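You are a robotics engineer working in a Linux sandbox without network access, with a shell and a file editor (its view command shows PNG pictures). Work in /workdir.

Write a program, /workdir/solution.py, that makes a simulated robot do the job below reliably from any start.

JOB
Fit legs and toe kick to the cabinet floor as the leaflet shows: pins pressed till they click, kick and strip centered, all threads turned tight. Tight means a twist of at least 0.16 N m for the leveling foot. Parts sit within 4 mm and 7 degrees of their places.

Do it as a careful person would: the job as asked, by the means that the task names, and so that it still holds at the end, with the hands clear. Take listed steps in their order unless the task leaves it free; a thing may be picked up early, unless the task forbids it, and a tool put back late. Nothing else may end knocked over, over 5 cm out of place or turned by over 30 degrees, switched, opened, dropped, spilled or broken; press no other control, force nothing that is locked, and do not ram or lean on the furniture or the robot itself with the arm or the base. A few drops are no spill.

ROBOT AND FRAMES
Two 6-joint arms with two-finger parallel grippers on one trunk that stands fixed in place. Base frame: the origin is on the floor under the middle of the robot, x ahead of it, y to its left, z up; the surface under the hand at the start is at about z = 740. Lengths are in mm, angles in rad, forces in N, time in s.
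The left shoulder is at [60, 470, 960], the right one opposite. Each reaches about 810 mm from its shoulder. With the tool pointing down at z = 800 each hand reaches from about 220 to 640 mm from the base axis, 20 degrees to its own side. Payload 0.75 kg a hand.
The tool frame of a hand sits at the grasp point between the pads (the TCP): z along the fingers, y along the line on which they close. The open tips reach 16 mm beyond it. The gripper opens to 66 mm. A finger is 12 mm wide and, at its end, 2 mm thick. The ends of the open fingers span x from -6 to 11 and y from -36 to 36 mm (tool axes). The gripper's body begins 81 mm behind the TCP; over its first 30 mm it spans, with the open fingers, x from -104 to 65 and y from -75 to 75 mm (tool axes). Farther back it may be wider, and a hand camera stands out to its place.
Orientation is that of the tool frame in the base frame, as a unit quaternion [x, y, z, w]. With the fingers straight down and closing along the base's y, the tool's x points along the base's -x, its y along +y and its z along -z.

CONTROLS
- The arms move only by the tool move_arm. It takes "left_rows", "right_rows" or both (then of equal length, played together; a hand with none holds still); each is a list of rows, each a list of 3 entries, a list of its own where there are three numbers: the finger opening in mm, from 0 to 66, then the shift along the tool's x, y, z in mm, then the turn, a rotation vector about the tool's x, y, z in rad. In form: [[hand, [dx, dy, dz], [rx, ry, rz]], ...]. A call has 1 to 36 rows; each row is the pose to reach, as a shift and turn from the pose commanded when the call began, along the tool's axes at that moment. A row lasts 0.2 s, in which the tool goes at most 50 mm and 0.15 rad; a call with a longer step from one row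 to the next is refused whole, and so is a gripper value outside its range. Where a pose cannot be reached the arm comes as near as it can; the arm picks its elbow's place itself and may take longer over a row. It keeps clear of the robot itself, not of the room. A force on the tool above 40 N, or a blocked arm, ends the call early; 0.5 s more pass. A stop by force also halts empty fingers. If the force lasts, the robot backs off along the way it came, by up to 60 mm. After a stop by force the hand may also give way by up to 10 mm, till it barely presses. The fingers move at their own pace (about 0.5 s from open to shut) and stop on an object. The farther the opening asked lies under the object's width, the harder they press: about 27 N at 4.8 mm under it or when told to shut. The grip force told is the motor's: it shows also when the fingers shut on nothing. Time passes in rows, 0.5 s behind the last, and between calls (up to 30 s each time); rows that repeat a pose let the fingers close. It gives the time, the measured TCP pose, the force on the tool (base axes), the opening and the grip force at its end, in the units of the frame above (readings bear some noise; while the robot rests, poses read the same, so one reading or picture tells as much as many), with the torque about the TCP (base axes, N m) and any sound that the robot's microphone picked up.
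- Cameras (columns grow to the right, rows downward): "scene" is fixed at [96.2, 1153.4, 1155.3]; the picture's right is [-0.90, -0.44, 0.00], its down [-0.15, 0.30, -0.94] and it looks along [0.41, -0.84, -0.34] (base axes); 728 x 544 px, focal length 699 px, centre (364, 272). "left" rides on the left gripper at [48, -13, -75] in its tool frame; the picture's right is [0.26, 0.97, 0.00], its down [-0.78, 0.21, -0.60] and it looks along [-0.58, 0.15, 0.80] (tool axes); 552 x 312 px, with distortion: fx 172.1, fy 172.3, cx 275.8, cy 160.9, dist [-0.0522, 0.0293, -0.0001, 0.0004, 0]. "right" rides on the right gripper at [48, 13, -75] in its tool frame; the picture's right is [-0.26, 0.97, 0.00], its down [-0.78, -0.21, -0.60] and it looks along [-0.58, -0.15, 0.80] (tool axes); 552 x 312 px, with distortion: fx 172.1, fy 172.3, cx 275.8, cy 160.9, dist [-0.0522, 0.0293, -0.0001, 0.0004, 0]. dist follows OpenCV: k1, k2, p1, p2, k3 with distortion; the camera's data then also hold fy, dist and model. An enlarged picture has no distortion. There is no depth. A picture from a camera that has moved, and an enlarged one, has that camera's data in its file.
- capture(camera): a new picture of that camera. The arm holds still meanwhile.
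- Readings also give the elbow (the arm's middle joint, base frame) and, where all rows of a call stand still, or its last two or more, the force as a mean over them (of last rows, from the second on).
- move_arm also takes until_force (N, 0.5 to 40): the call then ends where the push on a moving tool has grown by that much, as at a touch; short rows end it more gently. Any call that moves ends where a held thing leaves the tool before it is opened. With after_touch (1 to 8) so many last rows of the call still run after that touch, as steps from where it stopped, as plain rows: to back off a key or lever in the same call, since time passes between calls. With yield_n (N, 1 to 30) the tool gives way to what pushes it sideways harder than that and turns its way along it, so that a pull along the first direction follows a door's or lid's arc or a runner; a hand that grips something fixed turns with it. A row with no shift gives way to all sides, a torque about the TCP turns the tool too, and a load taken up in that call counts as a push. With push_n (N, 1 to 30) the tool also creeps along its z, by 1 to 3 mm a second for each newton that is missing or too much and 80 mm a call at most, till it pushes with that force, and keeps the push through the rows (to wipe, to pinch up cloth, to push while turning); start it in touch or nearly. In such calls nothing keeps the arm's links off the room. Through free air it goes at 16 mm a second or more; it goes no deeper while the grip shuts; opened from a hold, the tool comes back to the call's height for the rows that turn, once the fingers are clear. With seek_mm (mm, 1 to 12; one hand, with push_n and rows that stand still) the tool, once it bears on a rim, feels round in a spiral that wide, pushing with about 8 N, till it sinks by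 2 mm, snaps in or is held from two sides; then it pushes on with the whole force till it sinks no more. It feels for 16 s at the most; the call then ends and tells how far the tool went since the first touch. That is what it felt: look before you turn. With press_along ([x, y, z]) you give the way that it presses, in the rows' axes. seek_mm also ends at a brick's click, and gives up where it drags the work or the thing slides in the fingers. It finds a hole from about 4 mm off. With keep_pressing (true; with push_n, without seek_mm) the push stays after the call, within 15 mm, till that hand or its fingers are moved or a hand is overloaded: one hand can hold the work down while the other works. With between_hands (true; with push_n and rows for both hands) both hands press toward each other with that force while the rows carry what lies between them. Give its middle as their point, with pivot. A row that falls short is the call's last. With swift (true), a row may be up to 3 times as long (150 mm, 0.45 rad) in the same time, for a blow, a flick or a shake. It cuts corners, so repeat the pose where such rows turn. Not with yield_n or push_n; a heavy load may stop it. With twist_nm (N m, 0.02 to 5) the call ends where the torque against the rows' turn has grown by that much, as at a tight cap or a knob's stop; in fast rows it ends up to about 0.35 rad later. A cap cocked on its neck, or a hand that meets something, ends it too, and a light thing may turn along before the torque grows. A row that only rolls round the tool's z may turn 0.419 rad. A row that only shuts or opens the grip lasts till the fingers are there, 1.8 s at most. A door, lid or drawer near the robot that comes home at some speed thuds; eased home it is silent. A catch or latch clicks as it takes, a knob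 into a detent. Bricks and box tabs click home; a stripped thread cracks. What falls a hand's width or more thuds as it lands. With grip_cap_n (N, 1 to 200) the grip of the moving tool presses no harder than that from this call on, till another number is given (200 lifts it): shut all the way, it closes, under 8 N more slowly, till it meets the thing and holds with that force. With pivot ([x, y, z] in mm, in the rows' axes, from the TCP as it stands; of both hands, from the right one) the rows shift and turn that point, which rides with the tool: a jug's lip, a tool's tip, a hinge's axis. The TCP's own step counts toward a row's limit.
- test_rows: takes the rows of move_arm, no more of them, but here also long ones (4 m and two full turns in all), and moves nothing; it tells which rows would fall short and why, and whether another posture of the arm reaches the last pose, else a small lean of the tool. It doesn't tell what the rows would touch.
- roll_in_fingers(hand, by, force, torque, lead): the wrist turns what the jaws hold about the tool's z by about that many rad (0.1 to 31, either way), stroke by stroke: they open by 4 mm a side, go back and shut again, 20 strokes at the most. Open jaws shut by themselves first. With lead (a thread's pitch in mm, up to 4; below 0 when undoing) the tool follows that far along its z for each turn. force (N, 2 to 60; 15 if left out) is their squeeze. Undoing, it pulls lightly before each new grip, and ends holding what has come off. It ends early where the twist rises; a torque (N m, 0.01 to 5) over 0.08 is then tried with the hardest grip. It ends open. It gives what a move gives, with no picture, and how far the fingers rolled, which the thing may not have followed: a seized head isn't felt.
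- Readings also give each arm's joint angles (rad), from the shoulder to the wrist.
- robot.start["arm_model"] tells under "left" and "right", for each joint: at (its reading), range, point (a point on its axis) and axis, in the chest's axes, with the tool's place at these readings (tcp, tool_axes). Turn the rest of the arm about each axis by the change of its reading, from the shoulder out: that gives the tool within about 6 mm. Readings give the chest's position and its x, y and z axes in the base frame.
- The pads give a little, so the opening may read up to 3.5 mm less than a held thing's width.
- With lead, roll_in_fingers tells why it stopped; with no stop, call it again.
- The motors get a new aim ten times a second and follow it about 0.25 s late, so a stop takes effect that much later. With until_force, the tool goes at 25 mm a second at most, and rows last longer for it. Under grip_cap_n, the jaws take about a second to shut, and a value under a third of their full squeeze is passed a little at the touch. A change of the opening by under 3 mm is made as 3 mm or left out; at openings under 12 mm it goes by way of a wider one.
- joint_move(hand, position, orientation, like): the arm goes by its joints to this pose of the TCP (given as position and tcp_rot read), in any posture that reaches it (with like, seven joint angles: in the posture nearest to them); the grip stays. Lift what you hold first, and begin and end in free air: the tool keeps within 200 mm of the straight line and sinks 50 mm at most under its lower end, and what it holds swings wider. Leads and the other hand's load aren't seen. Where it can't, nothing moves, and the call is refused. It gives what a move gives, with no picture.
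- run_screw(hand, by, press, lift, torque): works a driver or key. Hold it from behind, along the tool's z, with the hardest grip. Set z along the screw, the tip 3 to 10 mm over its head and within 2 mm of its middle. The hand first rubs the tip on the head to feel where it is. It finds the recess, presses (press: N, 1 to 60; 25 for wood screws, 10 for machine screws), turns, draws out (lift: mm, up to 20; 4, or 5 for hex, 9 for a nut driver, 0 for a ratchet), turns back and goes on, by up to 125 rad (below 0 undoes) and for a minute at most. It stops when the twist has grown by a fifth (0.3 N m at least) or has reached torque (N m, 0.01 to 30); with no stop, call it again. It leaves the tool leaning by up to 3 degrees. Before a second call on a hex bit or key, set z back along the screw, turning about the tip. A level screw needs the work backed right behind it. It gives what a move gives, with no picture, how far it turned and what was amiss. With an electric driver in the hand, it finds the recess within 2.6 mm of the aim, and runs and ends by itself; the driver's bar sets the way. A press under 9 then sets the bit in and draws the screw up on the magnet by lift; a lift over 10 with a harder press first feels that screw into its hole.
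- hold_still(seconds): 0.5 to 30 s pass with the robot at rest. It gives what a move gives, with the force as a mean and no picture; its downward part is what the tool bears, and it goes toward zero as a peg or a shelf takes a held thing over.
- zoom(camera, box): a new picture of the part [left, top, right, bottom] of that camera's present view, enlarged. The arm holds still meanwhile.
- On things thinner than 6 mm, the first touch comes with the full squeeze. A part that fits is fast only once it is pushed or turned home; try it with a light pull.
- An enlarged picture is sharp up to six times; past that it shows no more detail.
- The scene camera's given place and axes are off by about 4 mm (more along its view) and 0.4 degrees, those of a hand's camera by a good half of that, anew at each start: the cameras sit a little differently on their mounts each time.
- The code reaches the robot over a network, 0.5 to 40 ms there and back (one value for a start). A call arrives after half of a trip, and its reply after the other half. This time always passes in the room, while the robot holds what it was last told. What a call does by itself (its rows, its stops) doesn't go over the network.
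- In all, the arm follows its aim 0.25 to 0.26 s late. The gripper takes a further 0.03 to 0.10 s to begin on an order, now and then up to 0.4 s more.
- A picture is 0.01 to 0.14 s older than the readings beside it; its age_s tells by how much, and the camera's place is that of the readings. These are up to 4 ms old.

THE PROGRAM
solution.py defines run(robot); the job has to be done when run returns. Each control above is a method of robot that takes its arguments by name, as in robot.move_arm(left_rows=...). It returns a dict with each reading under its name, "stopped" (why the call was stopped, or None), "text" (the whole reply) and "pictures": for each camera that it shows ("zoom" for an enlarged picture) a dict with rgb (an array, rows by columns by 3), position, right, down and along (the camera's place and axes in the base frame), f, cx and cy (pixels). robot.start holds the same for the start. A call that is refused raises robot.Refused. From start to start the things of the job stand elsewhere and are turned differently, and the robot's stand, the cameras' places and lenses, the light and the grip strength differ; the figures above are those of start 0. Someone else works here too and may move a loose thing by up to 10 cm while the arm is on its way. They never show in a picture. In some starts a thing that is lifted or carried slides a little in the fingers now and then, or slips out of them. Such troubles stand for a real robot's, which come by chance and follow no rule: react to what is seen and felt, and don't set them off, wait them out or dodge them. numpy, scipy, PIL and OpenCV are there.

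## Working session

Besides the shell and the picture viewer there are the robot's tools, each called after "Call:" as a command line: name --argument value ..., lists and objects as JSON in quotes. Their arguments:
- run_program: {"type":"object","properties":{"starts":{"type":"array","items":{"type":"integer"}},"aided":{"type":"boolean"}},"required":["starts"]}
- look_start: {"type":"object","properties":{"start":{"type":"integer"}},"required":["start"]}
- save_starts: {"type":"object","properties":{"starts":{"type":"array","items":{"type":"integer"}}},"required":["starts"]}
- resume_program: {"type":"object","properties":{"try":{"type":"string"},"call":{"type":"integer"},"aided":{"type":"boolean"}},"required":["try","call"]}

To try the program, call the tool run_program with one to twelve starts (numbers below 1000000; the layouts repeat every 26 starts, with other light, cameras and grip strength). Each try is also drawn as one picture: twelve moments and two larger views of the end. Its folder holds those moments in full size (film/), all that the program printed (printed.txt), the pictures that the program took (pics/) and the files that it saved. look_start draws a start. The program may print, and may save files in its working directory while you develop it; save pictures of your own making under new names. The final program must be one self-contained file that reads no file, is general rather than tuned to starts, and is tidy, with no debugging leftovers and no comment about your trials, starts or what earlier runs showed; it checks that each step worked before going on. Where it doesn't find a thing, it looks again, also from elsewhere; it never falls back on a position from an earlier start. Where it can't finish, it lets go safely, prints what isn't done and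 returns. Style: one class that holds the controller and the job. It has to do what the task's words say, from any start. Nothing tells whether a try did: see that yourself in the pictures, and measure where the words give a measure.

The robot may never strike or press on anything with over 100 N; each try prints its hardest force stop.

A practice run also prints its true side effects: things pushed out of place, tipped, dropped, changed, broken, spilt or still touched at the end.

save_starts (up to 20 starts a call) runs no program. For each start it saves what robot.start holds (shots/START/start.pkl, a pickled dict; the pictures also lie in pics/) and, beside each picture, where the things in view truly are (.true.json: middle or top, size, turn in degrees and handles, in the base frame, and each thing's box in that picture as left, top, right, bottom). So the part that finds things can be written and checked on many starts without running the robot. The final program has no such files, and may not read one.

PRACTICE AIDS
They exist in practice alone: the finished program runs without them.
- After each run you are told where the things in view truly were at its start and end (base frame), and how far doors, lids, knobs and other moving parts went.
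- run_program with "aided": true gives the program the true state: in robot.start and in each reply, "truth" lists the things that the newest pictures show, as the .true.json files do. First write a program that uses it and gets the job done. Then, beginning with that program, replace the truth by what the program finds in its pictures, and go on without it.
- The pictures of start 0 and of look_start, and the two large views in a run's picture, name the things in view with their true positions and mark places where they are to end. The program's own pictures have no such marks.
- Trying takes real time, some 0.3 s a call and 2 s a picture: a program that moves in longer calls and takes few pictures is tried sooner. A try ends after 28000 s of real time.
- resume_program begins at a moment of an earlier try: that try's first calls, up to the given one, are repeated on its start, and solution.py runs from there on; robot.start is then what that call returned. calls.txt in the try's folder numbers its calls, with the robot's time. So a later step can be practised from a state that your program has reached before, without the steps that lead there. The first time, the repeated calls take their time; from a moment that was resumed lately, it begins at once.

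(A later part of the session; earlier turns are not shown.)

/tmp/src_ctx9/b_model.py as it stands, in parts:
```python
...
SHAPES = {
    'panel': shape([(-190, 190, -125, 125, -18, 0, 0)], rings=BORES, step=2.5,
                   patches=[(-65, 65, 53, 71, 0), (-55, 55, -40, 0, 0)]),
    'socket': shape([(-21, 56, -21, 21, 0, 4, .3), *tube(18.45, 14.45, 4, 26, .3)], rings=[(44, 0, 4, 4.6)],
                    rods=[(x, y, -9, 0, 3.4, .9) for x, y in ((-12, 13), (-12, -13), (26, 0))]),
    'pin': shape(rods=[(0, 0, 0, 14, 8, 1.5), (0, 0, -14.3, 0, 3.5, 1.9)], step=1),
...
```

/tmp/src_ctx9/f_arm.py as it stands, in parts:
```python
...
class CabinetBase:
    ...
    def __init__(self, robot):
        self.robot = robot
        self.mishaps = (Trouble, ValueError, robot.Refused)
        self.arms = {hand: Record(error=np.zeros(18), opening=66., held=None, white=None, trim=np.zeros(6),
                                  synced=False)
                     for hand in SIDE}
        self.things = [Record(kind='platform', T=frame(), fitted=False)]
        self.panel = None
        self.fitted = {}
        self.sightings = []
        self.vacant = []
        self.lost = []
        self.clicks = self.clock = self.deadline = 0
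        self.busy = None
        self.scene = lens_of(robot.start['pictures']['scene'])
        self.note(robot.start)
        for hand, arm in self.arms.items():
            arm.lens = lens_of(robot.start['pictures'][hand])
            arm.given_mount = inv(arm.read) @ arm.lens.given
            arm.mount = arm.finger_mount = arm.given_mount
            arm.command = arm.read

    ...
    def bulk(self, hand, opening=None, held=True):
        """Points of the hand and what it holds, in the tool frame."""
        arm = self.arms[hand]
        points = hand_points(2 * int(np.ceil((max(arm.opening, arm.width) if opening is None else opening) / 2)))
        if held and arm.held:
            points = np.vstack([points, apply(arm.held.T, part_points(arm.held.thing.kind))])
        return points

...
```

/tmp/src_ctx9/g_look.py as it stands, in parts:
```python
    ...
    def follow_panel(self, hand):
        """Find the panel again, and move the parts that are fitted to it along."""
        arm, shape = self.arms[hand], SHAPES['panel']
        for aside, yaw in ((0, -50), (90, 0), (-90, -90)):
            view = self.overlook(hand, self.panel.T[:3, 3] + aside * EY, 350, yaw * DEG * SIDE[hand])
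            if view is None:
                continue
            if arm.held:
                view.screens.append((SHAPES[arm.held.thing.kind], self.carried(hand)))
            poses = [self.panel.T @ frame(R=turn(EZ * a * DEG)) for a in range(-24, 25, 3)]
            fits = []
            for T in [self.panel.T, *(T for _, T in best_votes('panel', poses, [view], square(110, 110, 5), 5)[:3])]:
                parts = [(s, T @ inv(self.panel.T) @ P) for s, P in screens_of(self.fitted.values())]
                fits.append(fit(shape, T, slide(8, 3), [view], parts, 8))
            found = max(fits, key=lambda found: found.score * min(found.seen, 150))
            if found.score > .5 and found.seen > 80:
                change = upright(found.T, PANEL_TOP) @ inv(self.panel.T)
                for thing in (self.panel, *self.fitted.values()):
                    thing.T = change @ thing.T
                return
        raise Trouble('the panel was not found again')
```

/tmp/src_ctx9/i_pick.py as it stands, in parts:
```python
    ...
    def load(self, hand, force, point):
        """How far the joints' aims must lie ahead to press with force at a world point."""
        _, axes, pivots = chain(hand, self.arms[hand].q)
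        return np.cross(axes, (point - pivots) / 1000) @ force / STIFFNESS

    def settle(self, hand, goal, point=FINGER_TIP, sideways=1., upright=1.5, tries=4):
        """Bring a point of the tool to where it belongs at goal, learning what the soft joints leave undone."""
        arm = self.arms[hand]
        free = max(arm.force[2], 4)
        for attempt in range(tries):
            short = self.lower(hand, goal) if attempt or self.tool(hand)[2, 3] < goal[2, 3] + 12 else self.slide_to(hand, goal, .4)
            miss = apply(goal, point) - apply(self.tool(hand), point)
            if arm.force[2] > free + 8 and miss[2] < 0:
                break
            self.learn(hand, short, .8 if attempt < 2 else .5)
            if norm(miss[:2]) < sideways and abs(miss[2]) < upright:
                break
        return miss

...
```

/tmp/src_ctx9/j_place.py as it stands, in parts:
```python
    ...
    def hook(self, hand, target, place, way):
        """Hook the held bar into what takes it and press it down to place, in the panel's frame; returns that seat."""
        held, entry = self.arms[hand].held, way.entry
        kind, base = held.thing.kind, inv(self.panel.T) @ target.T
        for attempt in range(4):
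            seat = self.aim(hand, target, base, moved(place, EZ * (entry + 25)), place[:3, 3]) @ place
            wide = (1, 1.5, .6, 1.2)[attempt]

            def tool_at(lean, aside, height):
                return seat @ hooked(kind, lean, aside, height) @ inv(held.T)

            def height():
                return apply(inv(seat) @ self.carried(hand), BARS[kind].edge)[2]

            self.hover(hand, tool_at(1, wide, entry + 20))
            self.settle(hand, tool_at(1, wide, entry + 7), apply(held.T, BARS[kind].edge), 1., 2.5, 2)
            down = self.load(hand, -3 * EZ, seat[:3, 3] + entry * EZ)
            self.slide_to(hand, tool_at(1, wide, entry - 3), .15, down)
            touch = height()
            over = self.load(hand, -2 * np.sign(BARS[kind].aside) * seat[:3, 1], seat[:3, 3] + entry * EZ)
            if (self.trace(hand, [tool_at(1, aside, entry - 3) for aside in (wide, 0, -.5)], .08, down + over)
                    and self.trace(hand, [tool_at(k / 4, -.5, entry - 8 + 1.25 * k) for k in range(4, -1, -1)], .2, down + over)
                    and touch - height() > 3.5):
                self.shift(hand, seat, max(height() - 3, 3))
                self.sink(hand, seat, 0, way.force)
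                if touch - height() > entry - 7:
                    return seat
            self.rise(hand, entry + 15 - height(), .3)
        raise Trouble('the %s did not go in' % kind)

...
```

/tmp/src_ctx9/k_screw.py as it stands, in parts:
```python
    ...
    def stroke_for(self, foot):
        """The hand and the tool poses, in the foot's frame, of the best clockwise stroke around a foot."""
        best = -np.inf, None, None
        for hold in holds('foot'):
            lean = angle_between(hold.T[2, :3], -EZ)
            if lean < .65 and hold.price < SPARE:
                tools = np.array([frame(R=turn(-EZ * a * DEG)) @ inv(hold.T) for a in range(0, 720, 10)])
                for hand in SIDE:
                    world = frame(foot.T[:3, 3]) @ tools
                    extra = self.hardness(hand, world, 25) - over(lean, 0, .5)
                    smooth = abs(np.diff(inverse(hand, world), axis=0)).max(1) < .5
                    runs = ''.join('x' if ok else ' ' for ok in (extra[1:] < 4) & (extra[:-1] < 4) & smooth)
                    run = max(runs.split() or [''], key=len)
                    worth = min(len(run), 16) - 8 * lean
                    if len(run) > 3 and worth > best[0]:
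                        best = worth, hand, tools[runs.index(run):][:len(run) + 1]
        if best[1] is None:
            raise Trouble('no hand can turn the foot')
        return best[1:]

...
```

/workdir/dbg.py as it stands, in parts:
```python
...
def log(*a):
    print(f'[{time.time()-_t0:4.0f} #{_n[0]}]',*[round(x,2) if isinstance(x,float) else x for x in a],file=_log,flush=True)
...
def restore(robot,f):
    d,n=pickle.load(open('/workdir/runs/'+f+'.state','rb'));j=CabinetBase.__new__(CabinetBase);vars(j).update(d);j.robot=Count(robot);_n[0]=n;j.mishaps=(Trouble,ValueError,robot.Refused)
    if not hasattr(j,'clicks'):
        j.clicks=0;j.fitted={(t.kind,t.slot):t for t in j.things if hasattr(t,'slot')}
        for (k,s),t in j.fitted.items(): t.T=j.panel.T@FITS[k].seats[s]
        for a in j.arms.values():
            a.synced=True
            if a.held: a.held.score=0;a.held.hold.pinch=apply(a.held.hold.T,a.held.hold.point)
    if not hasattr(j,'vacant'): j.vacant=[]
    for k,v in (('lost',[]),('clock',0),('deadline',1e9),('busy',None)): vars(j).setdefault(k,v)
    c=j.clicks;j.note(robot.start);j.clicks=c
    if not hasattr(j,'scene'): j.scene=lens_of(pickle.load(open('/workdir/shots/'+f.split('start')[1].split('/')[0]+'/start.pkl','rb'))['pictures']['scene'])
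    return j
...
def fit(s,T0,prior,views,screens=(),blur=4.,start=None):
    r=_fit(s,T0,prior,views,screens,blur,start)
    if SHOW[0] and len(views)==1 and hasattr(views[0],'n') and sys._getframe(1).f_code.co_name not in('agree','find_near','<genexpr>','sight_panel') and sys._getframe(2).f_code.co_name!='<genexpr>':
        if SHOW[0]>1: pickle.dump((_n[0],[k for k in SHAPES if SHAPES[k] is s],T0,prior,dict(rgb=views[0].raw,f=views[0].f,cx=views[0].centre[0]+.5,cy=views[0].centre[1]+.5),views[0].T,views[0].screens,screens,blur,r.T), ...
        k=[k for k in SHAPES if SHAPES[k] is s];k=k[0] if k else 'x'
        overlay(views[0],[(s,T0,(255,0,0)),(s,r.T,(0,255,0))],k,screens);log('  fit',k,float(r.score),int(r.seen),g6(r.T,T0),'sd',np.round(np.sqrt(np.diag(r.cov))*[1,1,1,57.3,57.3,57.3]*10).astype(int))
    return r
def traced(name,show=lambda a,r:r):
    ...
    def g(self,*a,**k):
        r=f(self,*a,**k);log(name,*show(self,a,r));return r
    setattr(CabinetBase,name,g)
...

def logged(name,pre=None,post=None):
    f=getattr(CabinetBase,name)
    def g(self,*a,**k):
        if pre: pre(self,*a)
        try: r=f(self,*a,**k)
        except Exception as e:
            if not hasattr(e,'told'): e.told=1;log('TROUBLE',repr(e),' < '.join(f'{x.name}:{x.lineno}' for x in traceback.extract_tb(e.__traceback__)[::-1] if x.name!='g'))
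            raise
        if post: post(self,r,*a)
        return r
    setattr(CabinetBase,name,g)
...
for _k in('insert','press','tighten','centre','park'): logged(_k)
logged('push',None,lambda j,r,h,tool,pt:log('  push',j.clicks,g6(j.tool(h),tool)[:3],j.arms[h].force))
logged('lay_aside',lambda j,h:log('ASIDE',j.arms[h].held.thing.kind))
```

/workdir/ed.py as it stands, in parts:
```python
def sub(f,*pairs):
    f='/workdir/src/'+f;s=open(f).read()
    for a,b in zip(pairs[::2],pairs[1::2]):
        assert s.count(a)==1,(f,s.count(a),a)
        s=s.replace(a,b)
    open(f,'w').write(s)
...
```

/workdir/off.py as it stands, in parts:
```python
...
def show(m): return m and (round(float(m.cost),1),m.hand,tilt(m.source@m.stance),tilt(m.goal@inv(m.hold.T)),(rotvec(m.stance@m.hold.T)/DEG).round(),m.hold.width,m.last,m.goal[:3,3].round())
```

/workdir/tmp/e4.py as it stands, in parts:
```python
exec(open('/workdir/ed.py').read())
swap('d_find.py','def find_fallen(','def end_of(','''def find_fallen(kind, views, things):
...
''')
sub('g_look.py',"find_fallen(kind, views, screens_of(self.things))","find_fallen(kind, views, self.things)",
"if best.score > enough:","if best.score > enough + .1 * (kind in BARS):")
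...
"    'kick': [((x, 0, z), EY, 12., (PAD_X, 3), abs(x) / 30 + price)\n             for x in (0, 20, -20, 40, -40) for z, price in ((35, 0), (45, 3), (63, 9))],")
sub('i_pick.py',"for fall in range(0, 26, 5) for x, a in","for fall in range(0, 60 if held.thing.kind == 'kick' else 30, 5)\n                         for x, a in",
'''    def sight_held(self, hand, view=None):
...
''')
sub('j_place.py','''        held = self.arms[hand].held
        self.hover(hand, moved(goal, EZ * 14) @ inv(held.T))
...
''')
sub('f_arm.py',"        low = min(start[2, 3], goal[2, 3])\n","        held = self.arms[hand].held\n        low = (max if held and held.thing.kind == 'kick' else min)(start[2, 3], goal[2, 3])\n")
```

Call:
run_program --starts '[13,14,20,21,22,8,11,12,43,44]'

```text
start 13: the program crashed; ended at 312 s after 208 calls; force stops 0; side effects: leg socket1 is still touched; leg pin1 is still touched; picture: runs/038_start13/film.png
truly, at the start (base frame, mm): cabinet floor panel middle [338.0, 35.0, 749.0], turned -90.0 degrees; leg socket middle [309.0, 310.0, 757.0], turned -41.0 degrees; square leg middle [347.0, -209.0, 791.0], turned -162.0 degrees; leg socket middle [424.0, 559.0, 757.0], turned 33.0 degrees; square leg middle [402.0, -193.0, 791.0], turned -69.0 degrees; leg socket middle [438.0, 283.0, 757.0], turned -1.0 degrees; square leg middle [430.0, -302.0, 791.0], turned -47.0 degrees; leg socket middle [595.0, 343.0, 757.0], turned 84.0 degrees; square leg middle [638.0, -139.0, 791.0], turned -100.0 degrees; toe kick clip middle [655.0, 89.0, 754.0], turned 179.0 degrees; toe kick clip middle [470.0, 393.0, 754.0], turned -176.0 degrees; toe kick middle [590.0, 42.0, 786.0], turned -90.0 degrees; sealing strip middle [503.0,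 49.0, 748.0], turned -93.0 degrees; locking pin middle [255.0, 471.0, 748.0], turned 24.0 degrees; leveling foot middle [360.0, -388.0, 752.0], turned 84.0 degrees; locking pin middle [351.0, 589.0, 748.0], turned 67.0 degrees
truly, at the end (base frame, mm): cabinet floor panel middle [338.0, 35.0, 749.0], turned -90.0 degrees; leg socket middle [252.0, -97.0, 766.0], turned 90.0 degrees; square leg middle [347.0, -209.0, 791.0], turned -162.0 degrees; leg socket middle [393.0, 168.0, 766.0], turned -90.0 degrees; square leg middle [402.0, -193.0, 791.0], turned -69.0 degrees; leg socket middle [253.0, 168.0, 766.0], turned -90.0 degrees; square leg middle [430.0, -302.0, 791.0], turned -47.0 degrees; leg socket middle [393.0, -97.0, 766.0], turned 90.0 degrees; square leg middle [638.0, -139.0, 791.0], turned -100.0 degrees; toe kick clip middle [655.0, 89.0, 754.0], turned 179.0 degrees; toe kick clip middle [470.0, 393.0, 754.0], turned -176.0 degrees; toe kick middle [590.0, 42.0, 786.0], turned -90.0 degrees; sealing strip middle [503.0, 49.0, 748.0], turned -93.0 degrees; locking pin middle [255.0, 471.0, 748.0], turned 24.0 degrees; leveling foot middle [360.0, -388.0, 752.0], turned 84.0 degrees; locking pin middle [393.0, 142.0, 762.0], turned -137.0 degrees
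Traceback (most recent call last):
  File "solution.py", line 2311, in run
    def run(robot): CabinetBase(Count(robot)).work()
                    ~~~~~~~~~~~~~~~~~~~~~~~~~~~~~~^^
  File "solution.py", line 2170, in work
    self.complete(*steps[0])
    ~~~~~~~~~~~~~^^^^^^^^^^^
  File "solution.py", line 2253, in g
    try: r=f(self,*a,**k)
           ~^^^^^^^^^^^^^
  File "solution.py", line 2133, in complete
    seat = self.insert(kind, slot)
  File "solution.py", line 2253, in g
    try: r=f(self,*a,**k)
           ~^^^^^^^^^^^^^
  File "solution.py", line 2106, in insert
    self.push(hand, home, apply(seat, 7 * EZ), (13, 19))
    ~~~~~~~~~^^^^^^^^^^^^^^^^^^^^^^^^^^^^^^^^^^^^^^^^^^^
  File "solution.py", line 2257, in g
    if post: post(self,r,*a)
             ~~~~^^^^^^^^^^^
TypeError: <lambda>() takes 5 positional arguments but 6 were given

start 14: the program crashed; ended at 405 s after 248 calls; force stops 0; side effects: leg pin0 is still touched; picture: runs/038_start14/film.png
truly, at the start (base frame, mm): cabinet floor panel middle [419.0, 79.0, 749.0], turned -87.0 degrees; leg socket middle [315.0, 352.0, 757.0], turned 24.0 degrees; square leg middle [491.0, -255.0, 791.0], turned 29.0 degrees; leg socket middle [299.0, 457.0, 757.0], turned -1.0 degrees; square leg middle [375.0, -243.0, 791.0], turned -15.0 degrees; leg socket middle [585.0, 386.0, 757.0], turned -76.0 degrees; square leg middle [444.0, -178.0, 791.0], turned -34.0 degrees; leg socket middle [503.0, 344.0, 757.0], turned -118.0 degrees; square leg middle [400.0, -318.0, 791.0], turned -121.0 degrees; toe kick clip middle [743.0, 366.0, 754.0], turned -138.0 degrees; toe kick clip middle [639.0, 512.0, 754.0], turned -89.0 degrees; toe kick middle [686.0, 69.0, 786.0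], turned -81.0 degrees; sealing strip middle [586.0, 116.0, 748.0], turned -87.0 degrees; locking pin middle [420.0, 461.0, 748.0], turned 78.0 degrees; leveling foot middle [480.0, -360.0, 752.0], turned 113.0 degrees; locking pin middle [517.0, 596.0, 748.0], turned -72.0 degrees
truly, at the end (base frame, mm): cabinet floor panel middle [419.0, 79.0, 749.0], turned -87.0 degrees; leg socket middle [328.0, 207.0, 766.0], turned -87.0 degrees; square leg middle [491.0, -255.0, 791.0], turned 29.0 degrees; leg socket middle [340.0, -57.0, 766.0], turned 92.0 degrees; square leg middle [375.0, -243.0, 791.0], turned -15.0 degrees; leg socket middle [480.0, -51.0, 766.0], turned 93.0 degrees; square leg middle [444.0, -178.0, 791.0], turned -34.0 degrees; leg socket middle [468.0, 214.0, 766.0], turned -88.0 degrees; square leg middle [400.0, -318.0, 791.0], turned -121.0 degrees; toe kick clip middle [743.0, 366.0, 754.0], turned -138.0 degrees; toe kick clip middle [639.0, 512.0, 754.0], turned -89.0 degrees; toe kick middle [686.0, 69.0, 786.0], turned -81.0 degrees; sealing strip middle [586.0, 116.0, 748.0], turned -87.0 degrees; locking pin middle [479.0, -25.0, 765.0], turned 147.0 degrees; leveling foot middle [480.0, -360.0, 752.0], turned 113.0 degrees; locking pin middle [469.0, 187.0, 762.0], turned -131.0 degrees
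Traceback (most recent call last):
  File "solution.py", line 2311, in run
    def run(robot): CabinetBase(Count(robot)).work()
                    ~~~~~~~~~~~~~~~~~~~~~~~~~~~~~~^^
  File "solution.py", line 2170, in work
    self.complete(*steps[0])
    ~~~~~~~~~~~~~^^^^^^^^^^^
  File "solution.py", line 2253, in g
    try: r=f(self,*a,**k)
           ~^^^^^^^^^^^^^
  File "solution.py", line 2133, in complete
    seat = self.insert(kind, slot)
  File "solution.py", line 2253, in g
    try: r=f(self,*a,**k)
           ~^^^^^^^^^^^^^
  File "solution.py", line 2106, in insert
    self.push(hand, home, apply(seat, 7 * EZ), (13, 19))
    ~~~~~~~~~^^^^^^^^^^^^^^^^^^^^^^^^^^^^^^^^^^^^^^^^^^^
  File "solution.py", line 2257, in g
    if post: post(self,r,*a)
             ~~~~^^^^^^^^^^^
TypeError: <lambda>() takes 5 positional arguments but 6 were given

start 20: the program crashed; ended at 286 s after 187 calls; force stops 0; side effects: leg socket0 is still touched; leg pin1 is still touched; picture: runs/038_start20/film.png
truly, at the start (base frame, mm): cabinet floor panel middle [413.0, 187.0, 749.0], turned -88.0 degrees; leg socket middle [473.0, 424.0, 757.0], turned 3.0 degrees; square leg middle [499.0, -322.0, 791.0], turned 87.0 degrees; leg socket middle [337.0, 453.0, 757.0], turned -127.0 degrees; square leg middle [503.0, -47.0, 791.0], turned 20.0 degrees; leg socket middle [384.0, 538.0, 757.0], turned -175.0 degrees; square leg middle [416.0, -113.0, 791.0], turned -62.0 degrees; leg socket middle [681.0, 436.0, 757.0], turned -2.0 degrees; square leg middle [362.0, -284.0, 791.0], turned 102.0 degrees; toe kick clip middle [593.0, 450.0, 754.0], turned -88.0 degrees; toe kick clip middle [558.0, 540.0, 754.0], turned -98.0 degrees; toe kick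 middle [682.0, 200.0, 786.0], turned -87.0 degrees; sealing strip middle [589.0, 115.0, 748.0], turned -85.0 degrees; locking pin middle [593.0, 613.0, 748.0], turned 35.0 degrees; leveling foot middle [350.0, -57.0, 752.0], turned 57.0 degrees; locking pin middle [427.0, 695.0, 748.0], turned -74.0 degrees
truly, at the end (base frame, mm): cabinet floor panel middle [413.0, 187.0, 749.0], turned -88.0 degrees; leg socket middle [464.0, 322.0, 766.0], turned -88.0 degrees; square leg middle [499.0, -322.0, 791.0], turned 87.0 degrees; leg socket middle [323.0, 317.0, 766.0], turned -88.0 degrees; square leg middle [503.0, -47.0, 791.0], turned 20.0 degrees; leg socket middle [473.0, 57.0, 766.0], turned 92.0 degrees; square leg middle [416.0, -113.0, 791.0], turned -62.0 degrees; leg socket middle [332.0, 52.0, 766.0], turned 92.0 degrees; square leg middle [362.0, -284.0, 791.0], turned 102.0 degrees; toe kick clip middle [593.0, 450.0, 754.0], turned -88.0 degrees; toe kick clip middle [558.0, 540.0, 754.0], turned -98.0 degrees; toe kick middle [682.0, 200.0, 786.0], turned -87.0 degrees; sealing strip middle [589.0, 115.0, 748.0], turned -85.0 degrees; locking pin middle [593.0, 613.0, 748.0], turned 35.0 degrees; leveling foot middle [350.0, -57.0, 752.0], turned 57.0 degrees; locking pin middle [464.0, 295.0, 762.0], turned -117.0 degrees
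Traceback (most recent call last):
  File "solution.py", line 2311, in run
    def run(robot): CabinetBase(Count(robot)).work()
                    ~~~~~~~~~~~~~~~~~~~~~~~~~~~~~~^^
  File "solution.py", line 2170, in work
    self.complete(*steps[0])
    ~~~~~~~~~~~~~^^^^^^^^^^^
  File "solution.py", line 2253, in g
    try: r=f(self,*a,**k)
           ~^^^^^^^^^^^^^
  File "solution.py", line 2133, in complete
    seat = self.insert(kind, slot)
  File "solution.py", line 2253, in g
    try: r=f(self,*a,**k)
           ~^^^^^^^^^^^^^
  File "solution.py", line 2106, in insert
    self.push(hand, home, apply(seat, 7 * EZ), (13, 19))
    ~~~~~~~~~^^^^^^^^^^^^^^^^^^^^^^^^^^^^^^^^^^^^^^^^^^^
  File "solution.py", line 2257, in g
    if post: post(self,r,*a)
             ~~~~^^^^^^^^^^^
TypeError: <lambda>() takes 5 positional arguments but 6 were given

start 21: the program crashed; ended at 303 s after 196 calls; force stops 0; side effects: leg pin0 is still touched; leg socket3 is still touched; picture: runs/038_start21/film.png
truly, at the start (base frame, mm): cabinet floor panel middle [385.0, 209.0, 749.0], turned -91.0 degrees; leg socket middle [360.0, 461.0, 757.0], turned -167.0 degrees; square leg middle [398.0, -201.0, 791.0], turned 154.0 degrees; leg socket middle [343.0, 549.0, 757.0], turned -16.0 degrees; square leg middle [292.0, -67.0, 791.0], turned 59.0 degrees; leg socket middle [678.0, 486.0, 757.0], turned 23.0 degrees; square leg middle [502.0, -65.0, 791.0], turned 12.0 degrees; leg socket middle [568.0, 529.0, 757.0], turned 24.0 degrees; square leg middle [293.0, -169.0, 791.0], turned -157.0 degrees; toe kick clip middle [464.0, 471.0, 754.0], turned -37.0 degrees; toe kick clip middle [446.0, 726.0, 754.0], turned -51.0 degrees; toe kick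 middle [675.0, 212.0, 786.0], turned -84.0 degrees; sealing strip middle [599.0, 210.0, 748.0], turned -93.0 degrees; locking pin middle [471.0, 655.0, 748.0], turned 128.0 degrees; leveling foot middle [403.0, -65.0, 752.0], turned -138.0 degrees; locking pin middle [676.0, 607.0, 748.0], turned -55.0 degrees
truly, at the end (base frame, mm): cabinet floor panel middle [385.0, 209.0, 749.0], turned -91.0 degrees; leg socket middle [439.0, 77.0, 766.0], turned 89.0 degrees; square leg middle [398.0, -201.0, 791.0], turned 154.0 degrees; leg socket middle [302.0, 342.0, 766.0], turned -91.0 degrees; square leg middle [292.0, -67.0, 791.0], turned 59.0 degrees; leg socket middle [299.0, 78.0, 766.0], turned 89.0 degrees; square leg middle [502.0, -65.0, 791.0], turned 12.0 degrees; leg socket middle [442.0, 341.0, 766.0], turned -91.0 degrees; square leg middle [293.0, -169.0, 791.0], turned -157.0 degrees; toe kick clip middle [464.0, 471.0, 754.0], turned -37.0 degrees; toe kick clip middle [446.0, 726.0, 754.0], turned -51.0 degrees; toe kick middle [675.0, 212.0, 786.0], turned -84.0 degrees; sealing strip middle [599.0, 210.0, 748.0], turned -93.0 degrees; locking pin middle [442.0, 315.0, 762.0], turned -107.0 degrees; leveling foot middle [403.0, -65.0, 752.0], turned -138.0 degrees; locking pin middle [676.0, 607.0, 748.0], turned -55.0 degrees
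Traceback (most recent call last):
  File "solution.py", line 2311, in run
    def run(robot): CabinetBase(Count(robot)).work()
                    ~~~~~~~~~~~~~~~~~~~~~~~~~~~~~~^^
  File "solution.py", line 2170, in work
    self.complete(*steps[0])
    ~~~~~~~~~~~~~^^^^^^^^^^^
  File "solution.py", line 2253, in g
    try: r=f(self,*a,**k)
           ~^^^^^^^^^^^^^
  File "solution.py", line 2133, in complete
    seat = self.insert(kind, slot)
  File "solution.py", line 2253, in g
    try: r=f(self,*a,**k)
           ~^^^^^^^^^^^^^
  File "solution.py", line 2106, in insert
    self.push(hand, home, apply(seat, 7 * EZ), (13, 19))
    ~~~~~~~~~^^^^^^^^^^^^^^^^^^^^^^^^^^^^^^^^^^^^^^^^^^^
  File "solution.py", line 2257, in g
    if post: post(self,r,*a)
             ~~~~^^^^^^^^^^^
TypeError: <lambda>() takes 5 positional arguments but 6 were given

start 22: the program crashed; ended at 283 s after 188 calls; force stops 0; side effects: leg pin1 is still touched; leg socket3 is still touched; picture: runs/038_start22/film.png
truly, at the start (base frame, mm): cabinet floor panel middle [420.0, 166.0, 749.0], turned -89.0 degrees; leg socket middle [309.0, 449.0, 757.0], turned -107.0 degrees; square leg middle [551.0, -292.0, 791.0], turned -88.0 degrees; leg socket middle [654.0, 611.0, 757.0], turned 73.0 degrees; square leg middle [582.0, -104.0, 791.0], turned -134.0 degrees; leg socket middle [472.0, 645.0, 757.0], turned 87.0 degrees; square leg middle [663.0, -137.0, 791.0], turned 70.0 degrees; leg socket middle [514.0, 436.0, 757.0], turned -103.0 degrees; square leg middle [503.0, -136.0, 791.0], turned -148.0 degrees; toe kick clip middle [649.0, 345.0, 754.0], turned 6.0 degrees; toe kick clip middle [617.0, 499.0, 754.0], turned -33.0 degrees; toe kick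 middle [655.0, 104.0, 786.0], turned -88.0 degrees; sealing strip middle [593.0, 151.0, 748.0], turned -91.0 degrees; locking pin middle [310.0, 523.0, 748.0], turned -94.0 degrees; leveling foot middle [312.0, -218.0, 752.0], turned -178.0 degrees; locking pin middle [382.0, 617.0, 748.0], turned 24.0 degrees
truly, at the end (base frame, mm): cabinet floor panel middle [420.0, 166.0, 749.0], turned -89.0 degrees; leg socket middle [338.0, 31.0, 766.0], turned 91.0 degrees; square leg middle [551.0, -292.0, 791.0], turned -88.0 degrees; leg socket middle [478.0, 35.0, 766.0], turned 91.0 degrees; square leg middle [582.0, -104.0, 791.0], turned -134.0 degrees; leg socket middle [332.0, 296.0, 766.0], turned -89.0 degrees; square leg middle [663.0, -137.0, 791.0], turned 70.0 degrees; leg socket middle [473.0, 300.0, 766.0], turned -89.0 degrees; square leg middle [503.0, -136.0, 791.0], turned -148.0 degrees; toe kick clip middle [649.0, 345.0, 754.0], turned 6.0 degrees; toe kick clip middle [617.0, 499.0, 754.0], turned -33.0 degrees; toe kick middle [655.0, 104.0, 786.0], turned -88.0 degrees; sealing strip middle [593.0, 151.0, 748.0], turned -91.0 degrees; locking pin middle [310.0, 523.0, 748.0], turned -94.0 degrees; leveling foot middle [312.0, -218.0, 752.0], turned -178.0 degrees; locking pin middle [473.0, 273.0, 762.0], turned -116.0 degrees
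Traceback (most recent call last):
  File "solution.py", line 2311, in run
    def run(robot): CabinetBase(Count(robot)).work()
                    ~~~~~~~~~~~~~~~~~~~~~~~~~~~~~~^^
  File "solution.py", line 2170, in work
    self.complete(*steps[0])
    ~~~~~~~~~~~~~^^^^^^^^^^^
  File "solution.py", line 2253, in g
    try: r=f(self,*a,**k)
           ~^^^^^^^^^^^^^
  File "solution.py", line 2133, in complete
    seat = self.insert(kind, slot)
  File "solution.py", line 2253, in g
    try: r=f(self,*a,**k)
           ~^^^^^^^^^^^^^
  File "solution.py", line 2106, in insert
    self.push(hand, home, apply(seat, 7 * EZ), (13, 19))
    ~~~~~~~~~^^^^^^^^^^^^^^^^^^^^^^^^^^^^^^^^^^^^^^^^^^^
  File "solution.py", line 2257, in g
    if post: post(self,r,*a)
             ~~~~^^^^^^^^^^^
TypeError: <lambda>() takes 5 positional arguments but 6 were given

start 8: the program crashed; ended at 278 s after 187 calls; force stops 0; side effects: leg socket0 is still touched; leg pin0 is still touched; picture: runs/038_start8/film.png
truly, at the start (base frame, mm): cabinet floor panel middle [345.0, 148.0, 749.0], turned -89.0 degrees; leg socket middle [381.0, 500.0, 757.0], turned -177.0 degrees; square leg middle [704.0, -114.0, 791.0], turned -178.0 degrees; leg socket middle [284.0, 452.0, 757.0], turned -92.0 degrees; square leg middle [247.0, -95.0, 791.0], turned -75.0 degrees; leg socket middle [351.0, 414.0, 757.0], turned 98.0 degrees; square leg middle [262.0, -249.0, 791.0], turned -124.0 degrees; leg socket middle [672.0, 401.0, 757.0], turned -110.0 degrees; square leg middle [434.0, -190.0, 791.0], turned 90.0 degrees; toe kick clip middle [586.0, 440.0, 754.0], turned 175.0 degrees; toe kick clip middle [371.0, 698.0, 754.0], turned -75.0 degrees; toe kick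 middle [580.0, 141.0, 786.0], turned -87.0 degrees; sealing strip middle [513.0, 169.0, 748.0], turned -92.0 degrees; locking pin middle [296.0, 613.0, 748.0], turned 97.0 degrees; leveling foot middle [481.0, -123.0, 752.0], turned -145.0 degrees; locking pin middle [499.0, 641.0, 748.0], turned -133.0 degrees
truly, at the end (base frame, mm): cabinet floor panel middle [345.0, 148.0, 749.0], turned -89.0 degrees; leg socket middle [398.0, 282.0, 766.0], turned -89.0 degrees; square leg middle [704.0, -114.0, 791.0], turned -178.0 degrees; leg socket middle [258.0, 279.0, 766.0], turned -90.0 degrees; square leg middle [247.0, -95.0, 791.0], turned -75.0 degrees; leg socket middle [402.0, 16.0, 766.0], turned 91.0 degrees; square leg middle [262.0, -249.0, 791.0], turned -124.0 degrees; leg socket middle [262.0, 13.0, 766.0], turned 91.0 degrees; square leg middle [434.0, -190.0, 791.0], turned 90.0 degrees; toe kick clip middle [586.0, 440.0, 754.0], turned 175.0 degrees; toe kick clip middle [371.0, 698.0, 754.0], turned -75.0 degrees; toe kick middle [580.0, 141.0, 786.0], turned -87.0 degrees; sealing strip middle [513.0, 169.0, 748.0], turned -92.0 degrees; locking pin middle [398.0, 254.0, 764.0], turned -133.0 degrees; leveling foot middle [481.0, -123.0, 752.0], turned -145.0 degrees; locking pin middle [499.0, 641.0, 748.0], turned -133.0 degrees
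Traceback (most recent call last):
  File "solution.py", line 2311, in run
    def run(robot): CabinetBase(Count(robot)).work()
                    ~~~~~~~~~~~~~~~~~~~~~~~~~~~~~~^^
  File "solution.py", line 2170, in work
    self.complete(*steps[0])
    ~~~~~~~~~~~~~^^^^^^^^^^^
  File "solution.py", line 2253, in g
    try: r=f(self,*a,**k)
           ~^^^^^^^^^^^^^
  File "solution.py", line 2133, in complete
    seat = self.insert(kind, slot)
  File "solution.py", line 2253, in g
    try: r=f(self,*a,**k)
           ~^^^^^^^^^^^^^
  File "solution.py", line 2106, in insert
    self.push(hand, home, apply(seat, 7 * EZ), (13, 19))
    ~~~~~~~~~^^^^^^^^^^^^^^^^^^^^^^^^^^^^^^^^^^^^^^^^^^^
  File "solution.py", line 2257, in g
    if post: post(self,r,*a)
             ~~~~^^^^^^^^^^^
TypeError: <lambda>() takes 5 positional arguments but 6 were given

start 11: the program crashed; ended at 266 s after 183 calls; force stops 0; side effects: leg socket1 is still touched; leg pin2 is still touched; picture: runs/038_start11/film.png
truly, at the start (base frame, mm): cabinet floor panel middle [407.0, 183.0, 749.0], turned -92.0 degrees; leg socket middle [395.0, 464.0, 757.0], turned 4.0 degrees; square leg middle [359.0, -105.0, 791.0], turned 34.0 degrees; leg socket middle [345.0, 713.0, 757.0], turned -56.0 degrees; square leg middle [506.0, -72.0, 791.0], turned 132.0 degrees; leg socket middle [430.0, 735.0, 757.0], turned 97.0 degrees; square leg middle [447.0, -109.0, 791.0], turned -39.0 degrees; leg socket middle [605.0, 675.0, 757.0], turned 103.0 degrees; square leg middle [320.0, -163.0, 791.0], turned 9.0 degrees; toe kick clip middle [596.0, 408.0, 754.0], turned -19.0 degrees; toe kick clip middle [531.0, 530.0, 754.0], turned 117.0 degrees; toe kick middle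 [659.0, 194.0, 786.0], turned -88.0 degrees; sealing strip middle [604.0, 141.0, 748.0], turned 90.0 degrees; locking pin middle [435.0, 562.0, 748.0], turned -133.0 degrees; leveling foot middle [531.0, -210.0, 752.0], turned -47.0 degrees; locking pin middle [277.0, 424.0, 748.0], turned -173.0 degrees
truly, at the end (base frame, mm): cabinet floor panel middle [408.0, 183.0, 749.0], turned -92.0 degrees; leg socket middle [328.0, 320.0, 766.0], turned -92.0 degrees; square leg middle [359.0, -105.0, 791.0], turned 34.0 degrees; leg socket middle [468.0, 314.0, 766.0], turned -92.0 degrees; square leg middle [506.0, -72.0, 791.0], turned 132.0 degrees; leg socket middle [317.0, 55.0, 766.0], turned 88.0 degrees; square leg middle [447.0, -109.0, 791.0], turned -39.0 degrees; leg socket middle [457.0, 49.0, 766.0], turned 88.0 degrees; square leg middle [320.0, -163.0, 791.0], turned 9.0 degrees; toe kick clip middle [596.0, 408.0, 754.0], turned -19.0 degrees; toe kick clip middle [531.0, 530.0, 754.0], turned 117.0 degrees; toe kick middle [659.0, 194.0, 786.0], turned -88.0 degrees; sealing strip middle [604.0, 141.0, 748.0], turned 90.0 degrees; locking pin middle [435.0, 562.0, 748.0], turned -133.0 degrees; leveling foot middle [531.0, -210.0, 752.0], turned -47.0 degrees; locking pin middle [277.0, 424.0, 748.0], turned -173.0 degrees
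Traceback (most recent call last):
  File "solution.py", line 2311, in run
    def run(robot): CabinetBase(Count(robot)).work()
                    ~~~~~~~~~~~~~~~~~~~~~~~~~~~~~~^^
  File "solution.py", line 2170, in work
    self.complete(*steps[0])
    ~~~~~~~~~~~~~^^^^^^^^^^^
  File "solution.py", line 2253, in g
    try: r=f(self,*a,**k)
           ~^^^^^^^^^^^^^
  File "solution.py", line 2133, in complete
    seat = self.insert(kind, slot)
  File "solution.py", line 2253, in g
    try: r=f(self,*a,**k)
           ~^^^^^^^^^^^^^
  File "solution.py", line 2106, in insert
    self.push(hand, home, apply(seat, 7 * EZ), (13, 19))
    ~~~~~~~~~^^^^^^^^^^^^^^^^^^^^^^^^^^^^^^^^^^^^^^^^^^^
  File "solution.py", line 2257, in g
    if post: post(self,r,*a)
             ~~~~^^^^^^^^^^^
TypeError: <lambda>() takes 5 positional arguments but 6 were given

start 12: the program crashed; ended at 322 s after 207 calls; force stops 0; side effects: leg pin2 is still touched; leg socket3 is still touched; picture: runs/038_start12/film.png
truly, at the start (base frame, mm): cabinet floor panel middle [352.0, 53.0, 749.0], turned -93.0 degrees; leg socket middle [315.0, 294.0, 757.0], turned -8.0 degrees; square leg middle [507.0, -203.0, 791.0], turned -158.0 degrees; leg socket middle [338.0, 588.0, 757.0], turned 180.0 degrees; square leg middle [472.0, -318.0, 791.0], turned 87.0 degrees; leg socket middle [288.0, 389.0, 757.0], turned 134.0 degrees; square leg middle [663.0, -170.0, 791.0], turned -68.0 degrees; leg socket middle [436.0, 387.0, 757.0], turned 58.0 degrees; square leg middle [704.0, -270.0, 791.0], turned -94.0 degrees; toe kick clip middle [616.0, 320.0, 754.0], turned 131.0 degrees; toe kick clip middle [605.0, 430.0, 754.0], turned -143.0 degrees; toe kick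 middle [596.0, 46.0, 786.0], turned -93.0 degrees; sealing strip middle [519.0, 153.0, 748.0], turned -90.0 degrees; locking pin middle [390.0, 300.0, 748.0], turned -77.0 degrees; leveling foot middle [492.0, -436.0, 752.0], turned 147.0 degrees; locking pin middle [608.0, 535.0, 748.0], turned -178.0 degrees
truly, at the end (base frame, mm): cabinet floor panel middle [353.0, 53.0, 749.0], turned -93.0 degrees; leg socket middle [275.0, 190.0, 766.0], turned -93.0 degrees; square leg middle [507.0, -203.0, 791.0], turned -158.0 degrees; leg socket middle [402.0, -82.0, 766.0], turned 87.0 degrees; square leg middle [472.0, -318.0, 791.0], turned 87.0 degrees; leg socket middle [261.0, -75.0, 766.0], turned 87.0 degrees; square leg middle [663.0, -170.0, 791.0], turned -68.0 degrees; leg socket middle [415.0, 182.0, 766.0], turned -93.0 degrees; square leg middle [704.0, -270.0, 791.0], turned -94.0 degrees; toe kick clip middle [616.0, 320.0, 754.0], turned 131.0 degrees; toe kick clip middle [605.0, 430.0, 754.0], turned -143.0 degrees; toe kick middle [596.0, 46.0, 786.0], turned -93.0 degrees; sealing strip middle [519.0, 153.0, 748.0], turned -90.0 degrees; locking pin middle [390.0, 300.0, 748.0], turned -77.0 degrees; leveling foot middle [492.0, -436.0, 752.0], turned 147.0 degrees; locking pin middle [608.0, 535.0, 748.0], turned -178.0 degrees
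Traceback (most recent call last):
  File "solution.py", line 2311, in run
    def run(robot): CabinetBase(Count(robot)).work()
                    ~~~~~~~~~~~~~~~~~~~~~~~~~~~~~~^^
  File "solution.py", line 2170, in work
    self.complete(*steps[0])
    ~~~~~~~~~~~~~^^^^^^^^^^^
  File "solution.py", line 2253, in g
    try: r=f(self,*a,**k)
           ~^^^^^^^^^^^^^
  File "solution.py", line 2133, in complete
    seat = self.insert(kind, slot)
  File "solution.py", line 2253, in g
    try: r=f(self,*a,**k)
           ~^^^^^^^^^^^^^
  File "solution.py", line 2106, in insert
    self.push(hand, home, apply(seat, 7 * EZ), (13, 19))
    ~~~~~~~~~^^^^^^^^^^^^^^^^^^^^^^^^^^^^^^^^^^^^^^^^^^^
  File "solution.py", line 2257, in g
    if post: post(self,r,*a)
             ~~~~^^^^^^^^^^^
TypeError: <lambda>() takes 5 positional arguments but 6 were given

start 43: the program crashed; ended at 342 s after 221 calls; force stops 0; side effects: leg socket2 is still touched; leg pin2 is still touched; picture: runs/038_start43/film.png
truly, at the start (base frame, mm): cabinet floor panel middle [411.0, 80.0, 749.0], turned -93.0 degrees; leg socket middle [329.0, 366.0, 757.0], turned 4.0 degrees; square leg middle [675.0, -138.0, 791.0], turned -1.0 degrees; leg socket middle [320.0, 612.0, 757.0], turned 24.0 degrees; square leg middle [283.0, -148.0, 791.0], turned 89.0 degrees; leg socket middle [566.0, 623.0, 757.0], turned -33.0 degrees; square leg middle [450.0, -217.0, 791.0], turned 122.0 degrees; leg socket middle [577.0, 342.0, 757.0], turned -161.0 degrees; square leg middle [524.0, -245.0, 791.0], turned 90.0 degrees; toe kick clip middle [720.0, 409.0, 754.0], turned -118.0 degrees; toe kick clip middle [440.0, 393.0, 754.0], turned -163.0 degrees; toe kick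 middle [675.0, 125.0, 786.0], turned -80.0 degrees; sealing strip middle [585.0, 102.0, 748.0], turned -89.0 degrees; locking pin middle [506.0, 395.0, 748.0], turned 20.0 degrees; leveling foot middle [312.0, -212.0, 752.0], turned -157.0 degrees; locking pin middle [626.0, 521.0, 748.0], turned -159.0 degrees
truly, at the end (base frame, mm): cabinet floor panel middle [411.0, 80.0, 749.0], turned -93.0 degrees; leg socket middle [318.0, -47.0, 766.0], turned 87.0 degrees; square leg middle [675.0, -138.0, 791.0], turned -1.0 degrees; leg socket middle [334.0, 217.0, 766.0], turned -93.0 degrees; square leg middle [283.0, -148.0, 791.0], turned 89.0 degrees; leg socket middle [473.0, 209.0, 766.0], turned -95.0 degrees; square leg middle [450.0, -217.0, 791.0], turned 122.0 degrees; leg socket middle [458.0, -55.0, 766.0], turned 87.0 degrees; square leg middle [524.0, -245.0, 791.0], turned 90.0 degrees; toe kick clip middle [720.0, 409.0, 754.0], turned -118.0 degrees; toe kick clip middle [440.0, 393.0, 754.0], turned -163.0 degrees; toe kick middle [675.0, 125.0, 786.0], turned -80.0 degrees; sealing strip middle [585.0, 102.0, 748.0], turned -89.0 degrees; locking pin middle [506.0, 395.0, 748.0], turned 20.0 degrees; leveling foot middle [312.0, -212.0, 752.0], turned -157.0 degrees; locking pin middle [626.0, 521.0, 748.0], turned -159.0 degrees
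Traceback (most recent call last):
  File "solution.py", line 2311, in run
    def run(robot): CabinetBase(Count(robot)).work()
                    ~~~~~~~~~~~~~~~~~~~~~~~~~~~~~~^^
  File "solution.py", line 2170, in work
    self.complete(*steps[0])
    ~~~~~~~~~~~~~^^^^^^^^^^^
  File "solution.py", line 2253, in g
    try: r=f(self,*a,**k)
           ~^^^^^^^^^^^^^
  File "solution.py", line 2133, in complete
    seat = self.insert(kind, slot)
  File "solution.py", line 2253, in g
    try: r=f(self,*a,**k)
           ~^^^^^^^^^^^^^
  File "solution.py", line 2106, in insert
    self.push(hand, home, apply(seat, 7 * EZ), (13, 19))
    ~~~~~~~~~^^^^^^^^^^^^^^^^^^^^^^^^^^^^^^^^^^^^^^^^^^^
  File "solution.py", line 2257, in g
    if post: post(self,r,*a)
             ~~~~^^^^^^^^^^^
TypeError: <lambda>() takes 5 positional arguments but 6 were given

start 44: the program crashed; ended at 368 s after 234 calls; force stops 0; side effects: leg socket1 is still touched; leg pin2 is still touched; picture: runs/038_start44/film.png
truly, at the start (base frame, mm): cabinet floor panel middle [415.0, 100.0, 749.0], turned -90.0 degrees; leg socket middle [307.0, 358.0, 757.0], turned 91.0 degrees; square leg middle [455.0, -171.0, 791.0], turned 165.0 degrees; leg socket middle [342.0, 452.0, 757.0], turned -5.0 degrees; square leg middle [537.0, -181.0, 791.0], turned 158.0 degrees; leg socket middle [565.0, 370.0, 757.0], turned 123.0 degrees; square leg middle [418.0, -412.0, 791.0], turned 78.0 degrees; leg socket middle [697.0, 246.0, 757.0], turned -89.0 degrees; square leg middle [664.0, -185.0, 791.0], turned 84.0 degrees; toe kick clip middle [341.0, 635.0, 754.0], turned 146.0 degrees; toe kick clip middle [508.0, 617.0, 754.0], turned 61.0 degrees; toe kick middle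 [643.0, 73.0, 786.0], turned -90.0 degrees; sealing strip middle [582.0, 118.0, 748.0], turned -90.0 degrees; locking pin middle [680.0, 448.0, 748.0], turned 6.0 degrees; leveling foot middle [582.0, -295.0, 752.0], turned -4.0 degrees; locking pin middle [638.0, 528.0, 748.0], turned 141.0 degrees
truly, at the end (base frame, mm): cabinet floor panel middle [415.0, 100.0, 749.0], turned -90.0 degrees; leg socket middle [330.0, 232.0, 766.0], turned -90.0 degrees; square leg middle [455.0, -171.0, 791.0], turned 165.0 degrees; leg socket middle [470.0, 232.0, 766.0], turned -90.0 degrees; square leg middle [537.0, -181.0, 791.0], turned 158.0 degrees; leg socket middle [470.0, -33.0, 766.0], turned 90.0 degrees; square leg middle [418.0, -412.0, 791.0], turned 78.0 degrees; leg socket middle [329.0, -32.0, 766.0], turned 90.0 degrees; square leg middle [664.0, -185.0, 791.0], turned 84.0 degrees; toe kick clip middle [341.0, 635.0, 754.0], turned 146.0 degrees; toe kick clip middle [508.0, 617.0, 754.0], turned 61.0 degrees; toe kick middle [643.0, 73.0, 786.0], turned -90.0 degrees; sealing strip middle [582.0, 118.0, 748.0], turned -90.0 degrees; locking pin middle [680.0, 448.0, 748.0], turned 6.0 degrees; leveling foot middle [582.0, -295.0, 752.0], turned -4.0 degrees; locking pin middle [638.0, 528.0, 748.0], turned 141.0 degrees
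Traceback (most recent call last):
  File "solution.py", line 2311, in run
    def run(robot): CabinetBase(Count(robot)).work()
                    ~~~~~~~~~~~~~~~~~~~~~~~~~~~~~~^^
  File "solution.py", line 2170, in work
    self.complete(*steps[0])
    ~~~~~~~~~~~~~^^^^^^^^^^^
  File "solution.py", line 2253, in g
    try: r=f(self,*a,**k)
           ~^^^^^^^^^^^^^
  File "solution.py", line 2133, in complete
    seat = self.insert(kind, slot)
  File "solution.py", line 2253, in g
    try: r=f(self,*a,**k)
           ~^^^^^^^^^^^^^
  File "solution.py", line 2106, in insert
    self.push(hand, home, apply(seat, 7 * EZ), (13, 19))
    ~~~~~~~~~^^^^^^^^^^^^^^^^^^^^^^^^^^^^^^^^^^^^^^^^^^^
  File "solution.py", line 2257, in g
    if post: post(self,r,*a)
             ~~~~^^^^^^^^^^^
TypeError: <lambda>() takes 5 positional arguments but 6 were given
```

```bash
cd /workdir; python3 - <<'EOF'
s=open('dbg.py').read()
s=s.replace("lambda j,r,h,tool,pt:log('  push'","lambda j,r,h,tool,pt,*a:log('  push',r")
s=s.replace("        if pre: pre(self,*a)\n","        if pre: safe(pre,self,*a)\n").replace("        if post: post(self,r,*a)\n","        if post: safe(post,self,r,*a)\n")
s=s.replace("def logged(name","def safe(f,*a):\n    try: f(*a)\n    except Exception as e: log('LOGGING FAILED',repr(e))\ndef logged(name")
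s=s.replace("r=f(self,*a,**k);log(name,*show(self,a,r));return r","r=f(self,*a,**k);safe(lambda:log(name,*show(self,a,r)));return r")
open('dbg.py','w').write(s)
EOF
cat > lint.py <<'EOF'
import ast,glob,inspect,builtins,types,re,dis
src=''.join(open(f).read() for f in sorted(glob.glob('/workdir/src/[a-z]_*.py')))
ns={};code=compile(src,'s','exec');exec(code,ns);C=ns['CabinetBase']
def walk(c):
    for i in dis.get_instructions(c):
        if i.opname in('LOAD_GLOBAL',) and i.argval not in ns and not hasattr(builtins,i.argval): print('undefined',i.argval,c.co_name)
    for k in c.co_consts:
        if isinstance(k,types.CodeType): walk(k)
walk(code)
tree=ast.parse(src)
for fn in ast.walk(tree):
    if isinstance(fn,ast.FunctionDef):
        local={n.name for n in ast.walk(fn) if isinstance(n,ast.FunctionDef) and n is not fn}
        stored={n.id for n in ast.walk(fn) if isinstance(n,ast.Name) and isinstance(n.ctx,ast.Store)}|{a.arg for a in fn.args.args}
        loaded={n.id for n in ast.walk(fn) if isinstance(n,ast.Name) and isinstance(n.ctx,ast.Load)}
        for n in stored-loaded-{'_','self'}: print('unused local',fn.name,n)
        for n in (stored|local)&set(ns): print('shadows',fn.name,n)
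for n in ast.walk(tree):
    if isinstance(n,ast.Call):
        f=None
        if isinstance(n.func,ast.Attribute) and isinstance(n.func.value,ast.Name) and n.func.value.id=='self':
            if not hasattr(C,n.func.attr): print('no method',n.func.attr);continue
            f=getattr(C,n.func.attr);extra=1
        elif isinstance(n.func,ast.Name) and isinstance(getattr(ns.get(n.func.id),'__wrapped__',ns.get(n.func.id)),types.FunctionType): f=ns[n.func.id];extra=0
        if f and not any(isinstance(a,ast.Starred) for a in n.args) and all(k.arg for k in n.keywords):
            try: inspect.signature(f).bind(*[0]*(len(n.args)+extra),**{k.arg:0 for k in n.keywords})
            except TypeError as e: print('line',n.lineno,f.__name__,e)
for name in [k for k in ns if not k.startswith('__')]+[k for k in vars(C) if not k.startswith('__')]:
    if len(re.findall(r'\b%s\b'%name,src))<2 and name!='run': print('unused',name)
for a in set(re.findall(r'\.(\w+)(?:, [\w.\[\]]+)* = ',src))|set(re.findall(r'[(, ](\w+)=',src)):
    if not re.search(r'\.%s\b(?! = )'%a,src) and len(re.findall(r'\b%s\b'%a,src))<2: print('field unused?',a)
print('longest line',max(map(len,src.split('\n'))))
EOF
python3 lint.py; cat runs/038_start*/log.txt | grep -c TROUBLE; grep -h TROUBLE runs/038_start*/log.txt | grep -v TypeError | cut -c1-200; grep -c "DONE socket" runs/038*/log.txt; grep -E "rediscover|ASIDE|RECOVER" runs/038*/log.txt | cut -c1-150
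```

```text
shadows follow_panel shape
shadows settle upright
shadows hook over
shadows stroke_for run
field unused? twist_nm
field unused? keepdims
field unused? indexing
field unused? borderType
field unused? borderMode
field unused? dtype
field unused? return_index
field unused? f_scale
field unused? orientation
field unused? until_force
field unused? max_nfev
field unused? loss
longest line 135
10
runs/038_start11/log.txt:4
runs/038_start12/log.txt:4
runs/038_start13/log.txt:4
runs/038_start14/log.txt:4
runs/038_start20/log.txt:4
runs/038_start21/log.txt:4
runs/038_start22/log.txt:4
runs/038_start43/log.txt:4
runs/038_start44/log.txt:4
runs/038_start8/log.txt:4
runs/038_start8/log.txt:[ 744 #105] rediscover socket [408.7 453.8 757.5]
```

```bash
cd /workdir; cat > /tmp/e1.py <<'EOF'
exec(open('/workdir/ed.py').read())
sub('g_look.py',"arm, shape = self.arms[hand], SHAPES['panel']","arm = self.arms[hand]","fits.append(fit(shape, T,","fits.append(fit(SHAPES['panel'], T,")
sub('i_pick.py',"sideways=1., upright=1.5,","sideways=1., vertical=1.5,","abs(miss[2]) < upright:","abs(miss[2]) < vertical:")
sub('j_place.py',"over = self.load(hand, -2 *","across = self.load(hand, -2 *",".08, down + over)",".08, down + across)",".2, down + over)",".2, down + across)")
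sub('k_screw.py',"""                    runs = ''.join('x' if ok else ' ' for ok in (extra[1:] < 4) & (extra[:-1] < 4) & smooth)
                    run = max(runs.split() or [''], key=len)
                    worth = min(len(run), 16) - 8 * lean
                    if len(run) > 3 and worth > best[0]:
                        best = worth, hand, tools[runs.index(run):][:len(run) + 1]
""","""                    spans = ''.join('x' if ok else ' ' for ok in (extra[1:] < 4) & (extra[:-1] < 4) & smooth)
                    span = max(spans.split() or [''], key=len)
                    worth = min(len(span), 16) - 8 * lean
                    if len(span) > 3 and worth > best[0]:
                        best = worth, hand, tools[spans.index(span):][:len(span) + 1]
""")
sub('f_arm.py',"self.mishaps = (Trouble, ValueError, robot.Refused)","self.mishaps = (Trouble, ValueError, LookupError, ArithmeticError, cv2.error, robot.Refused)")
EOF
python3 /tmp/e1.py; python3 lint.py | grep -v "field unused"; sed -i 's/j.mishaps=(Trouble,ValueError,robot.Refused)/j.mishaps=(Trouble,ValueError,LookupError,robot.Refused)/' dbg.py; ./build.sh exp.py; rm -rf runs/038_start*/pics runs/038_start*/ov
```

```text
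longest line 135
```

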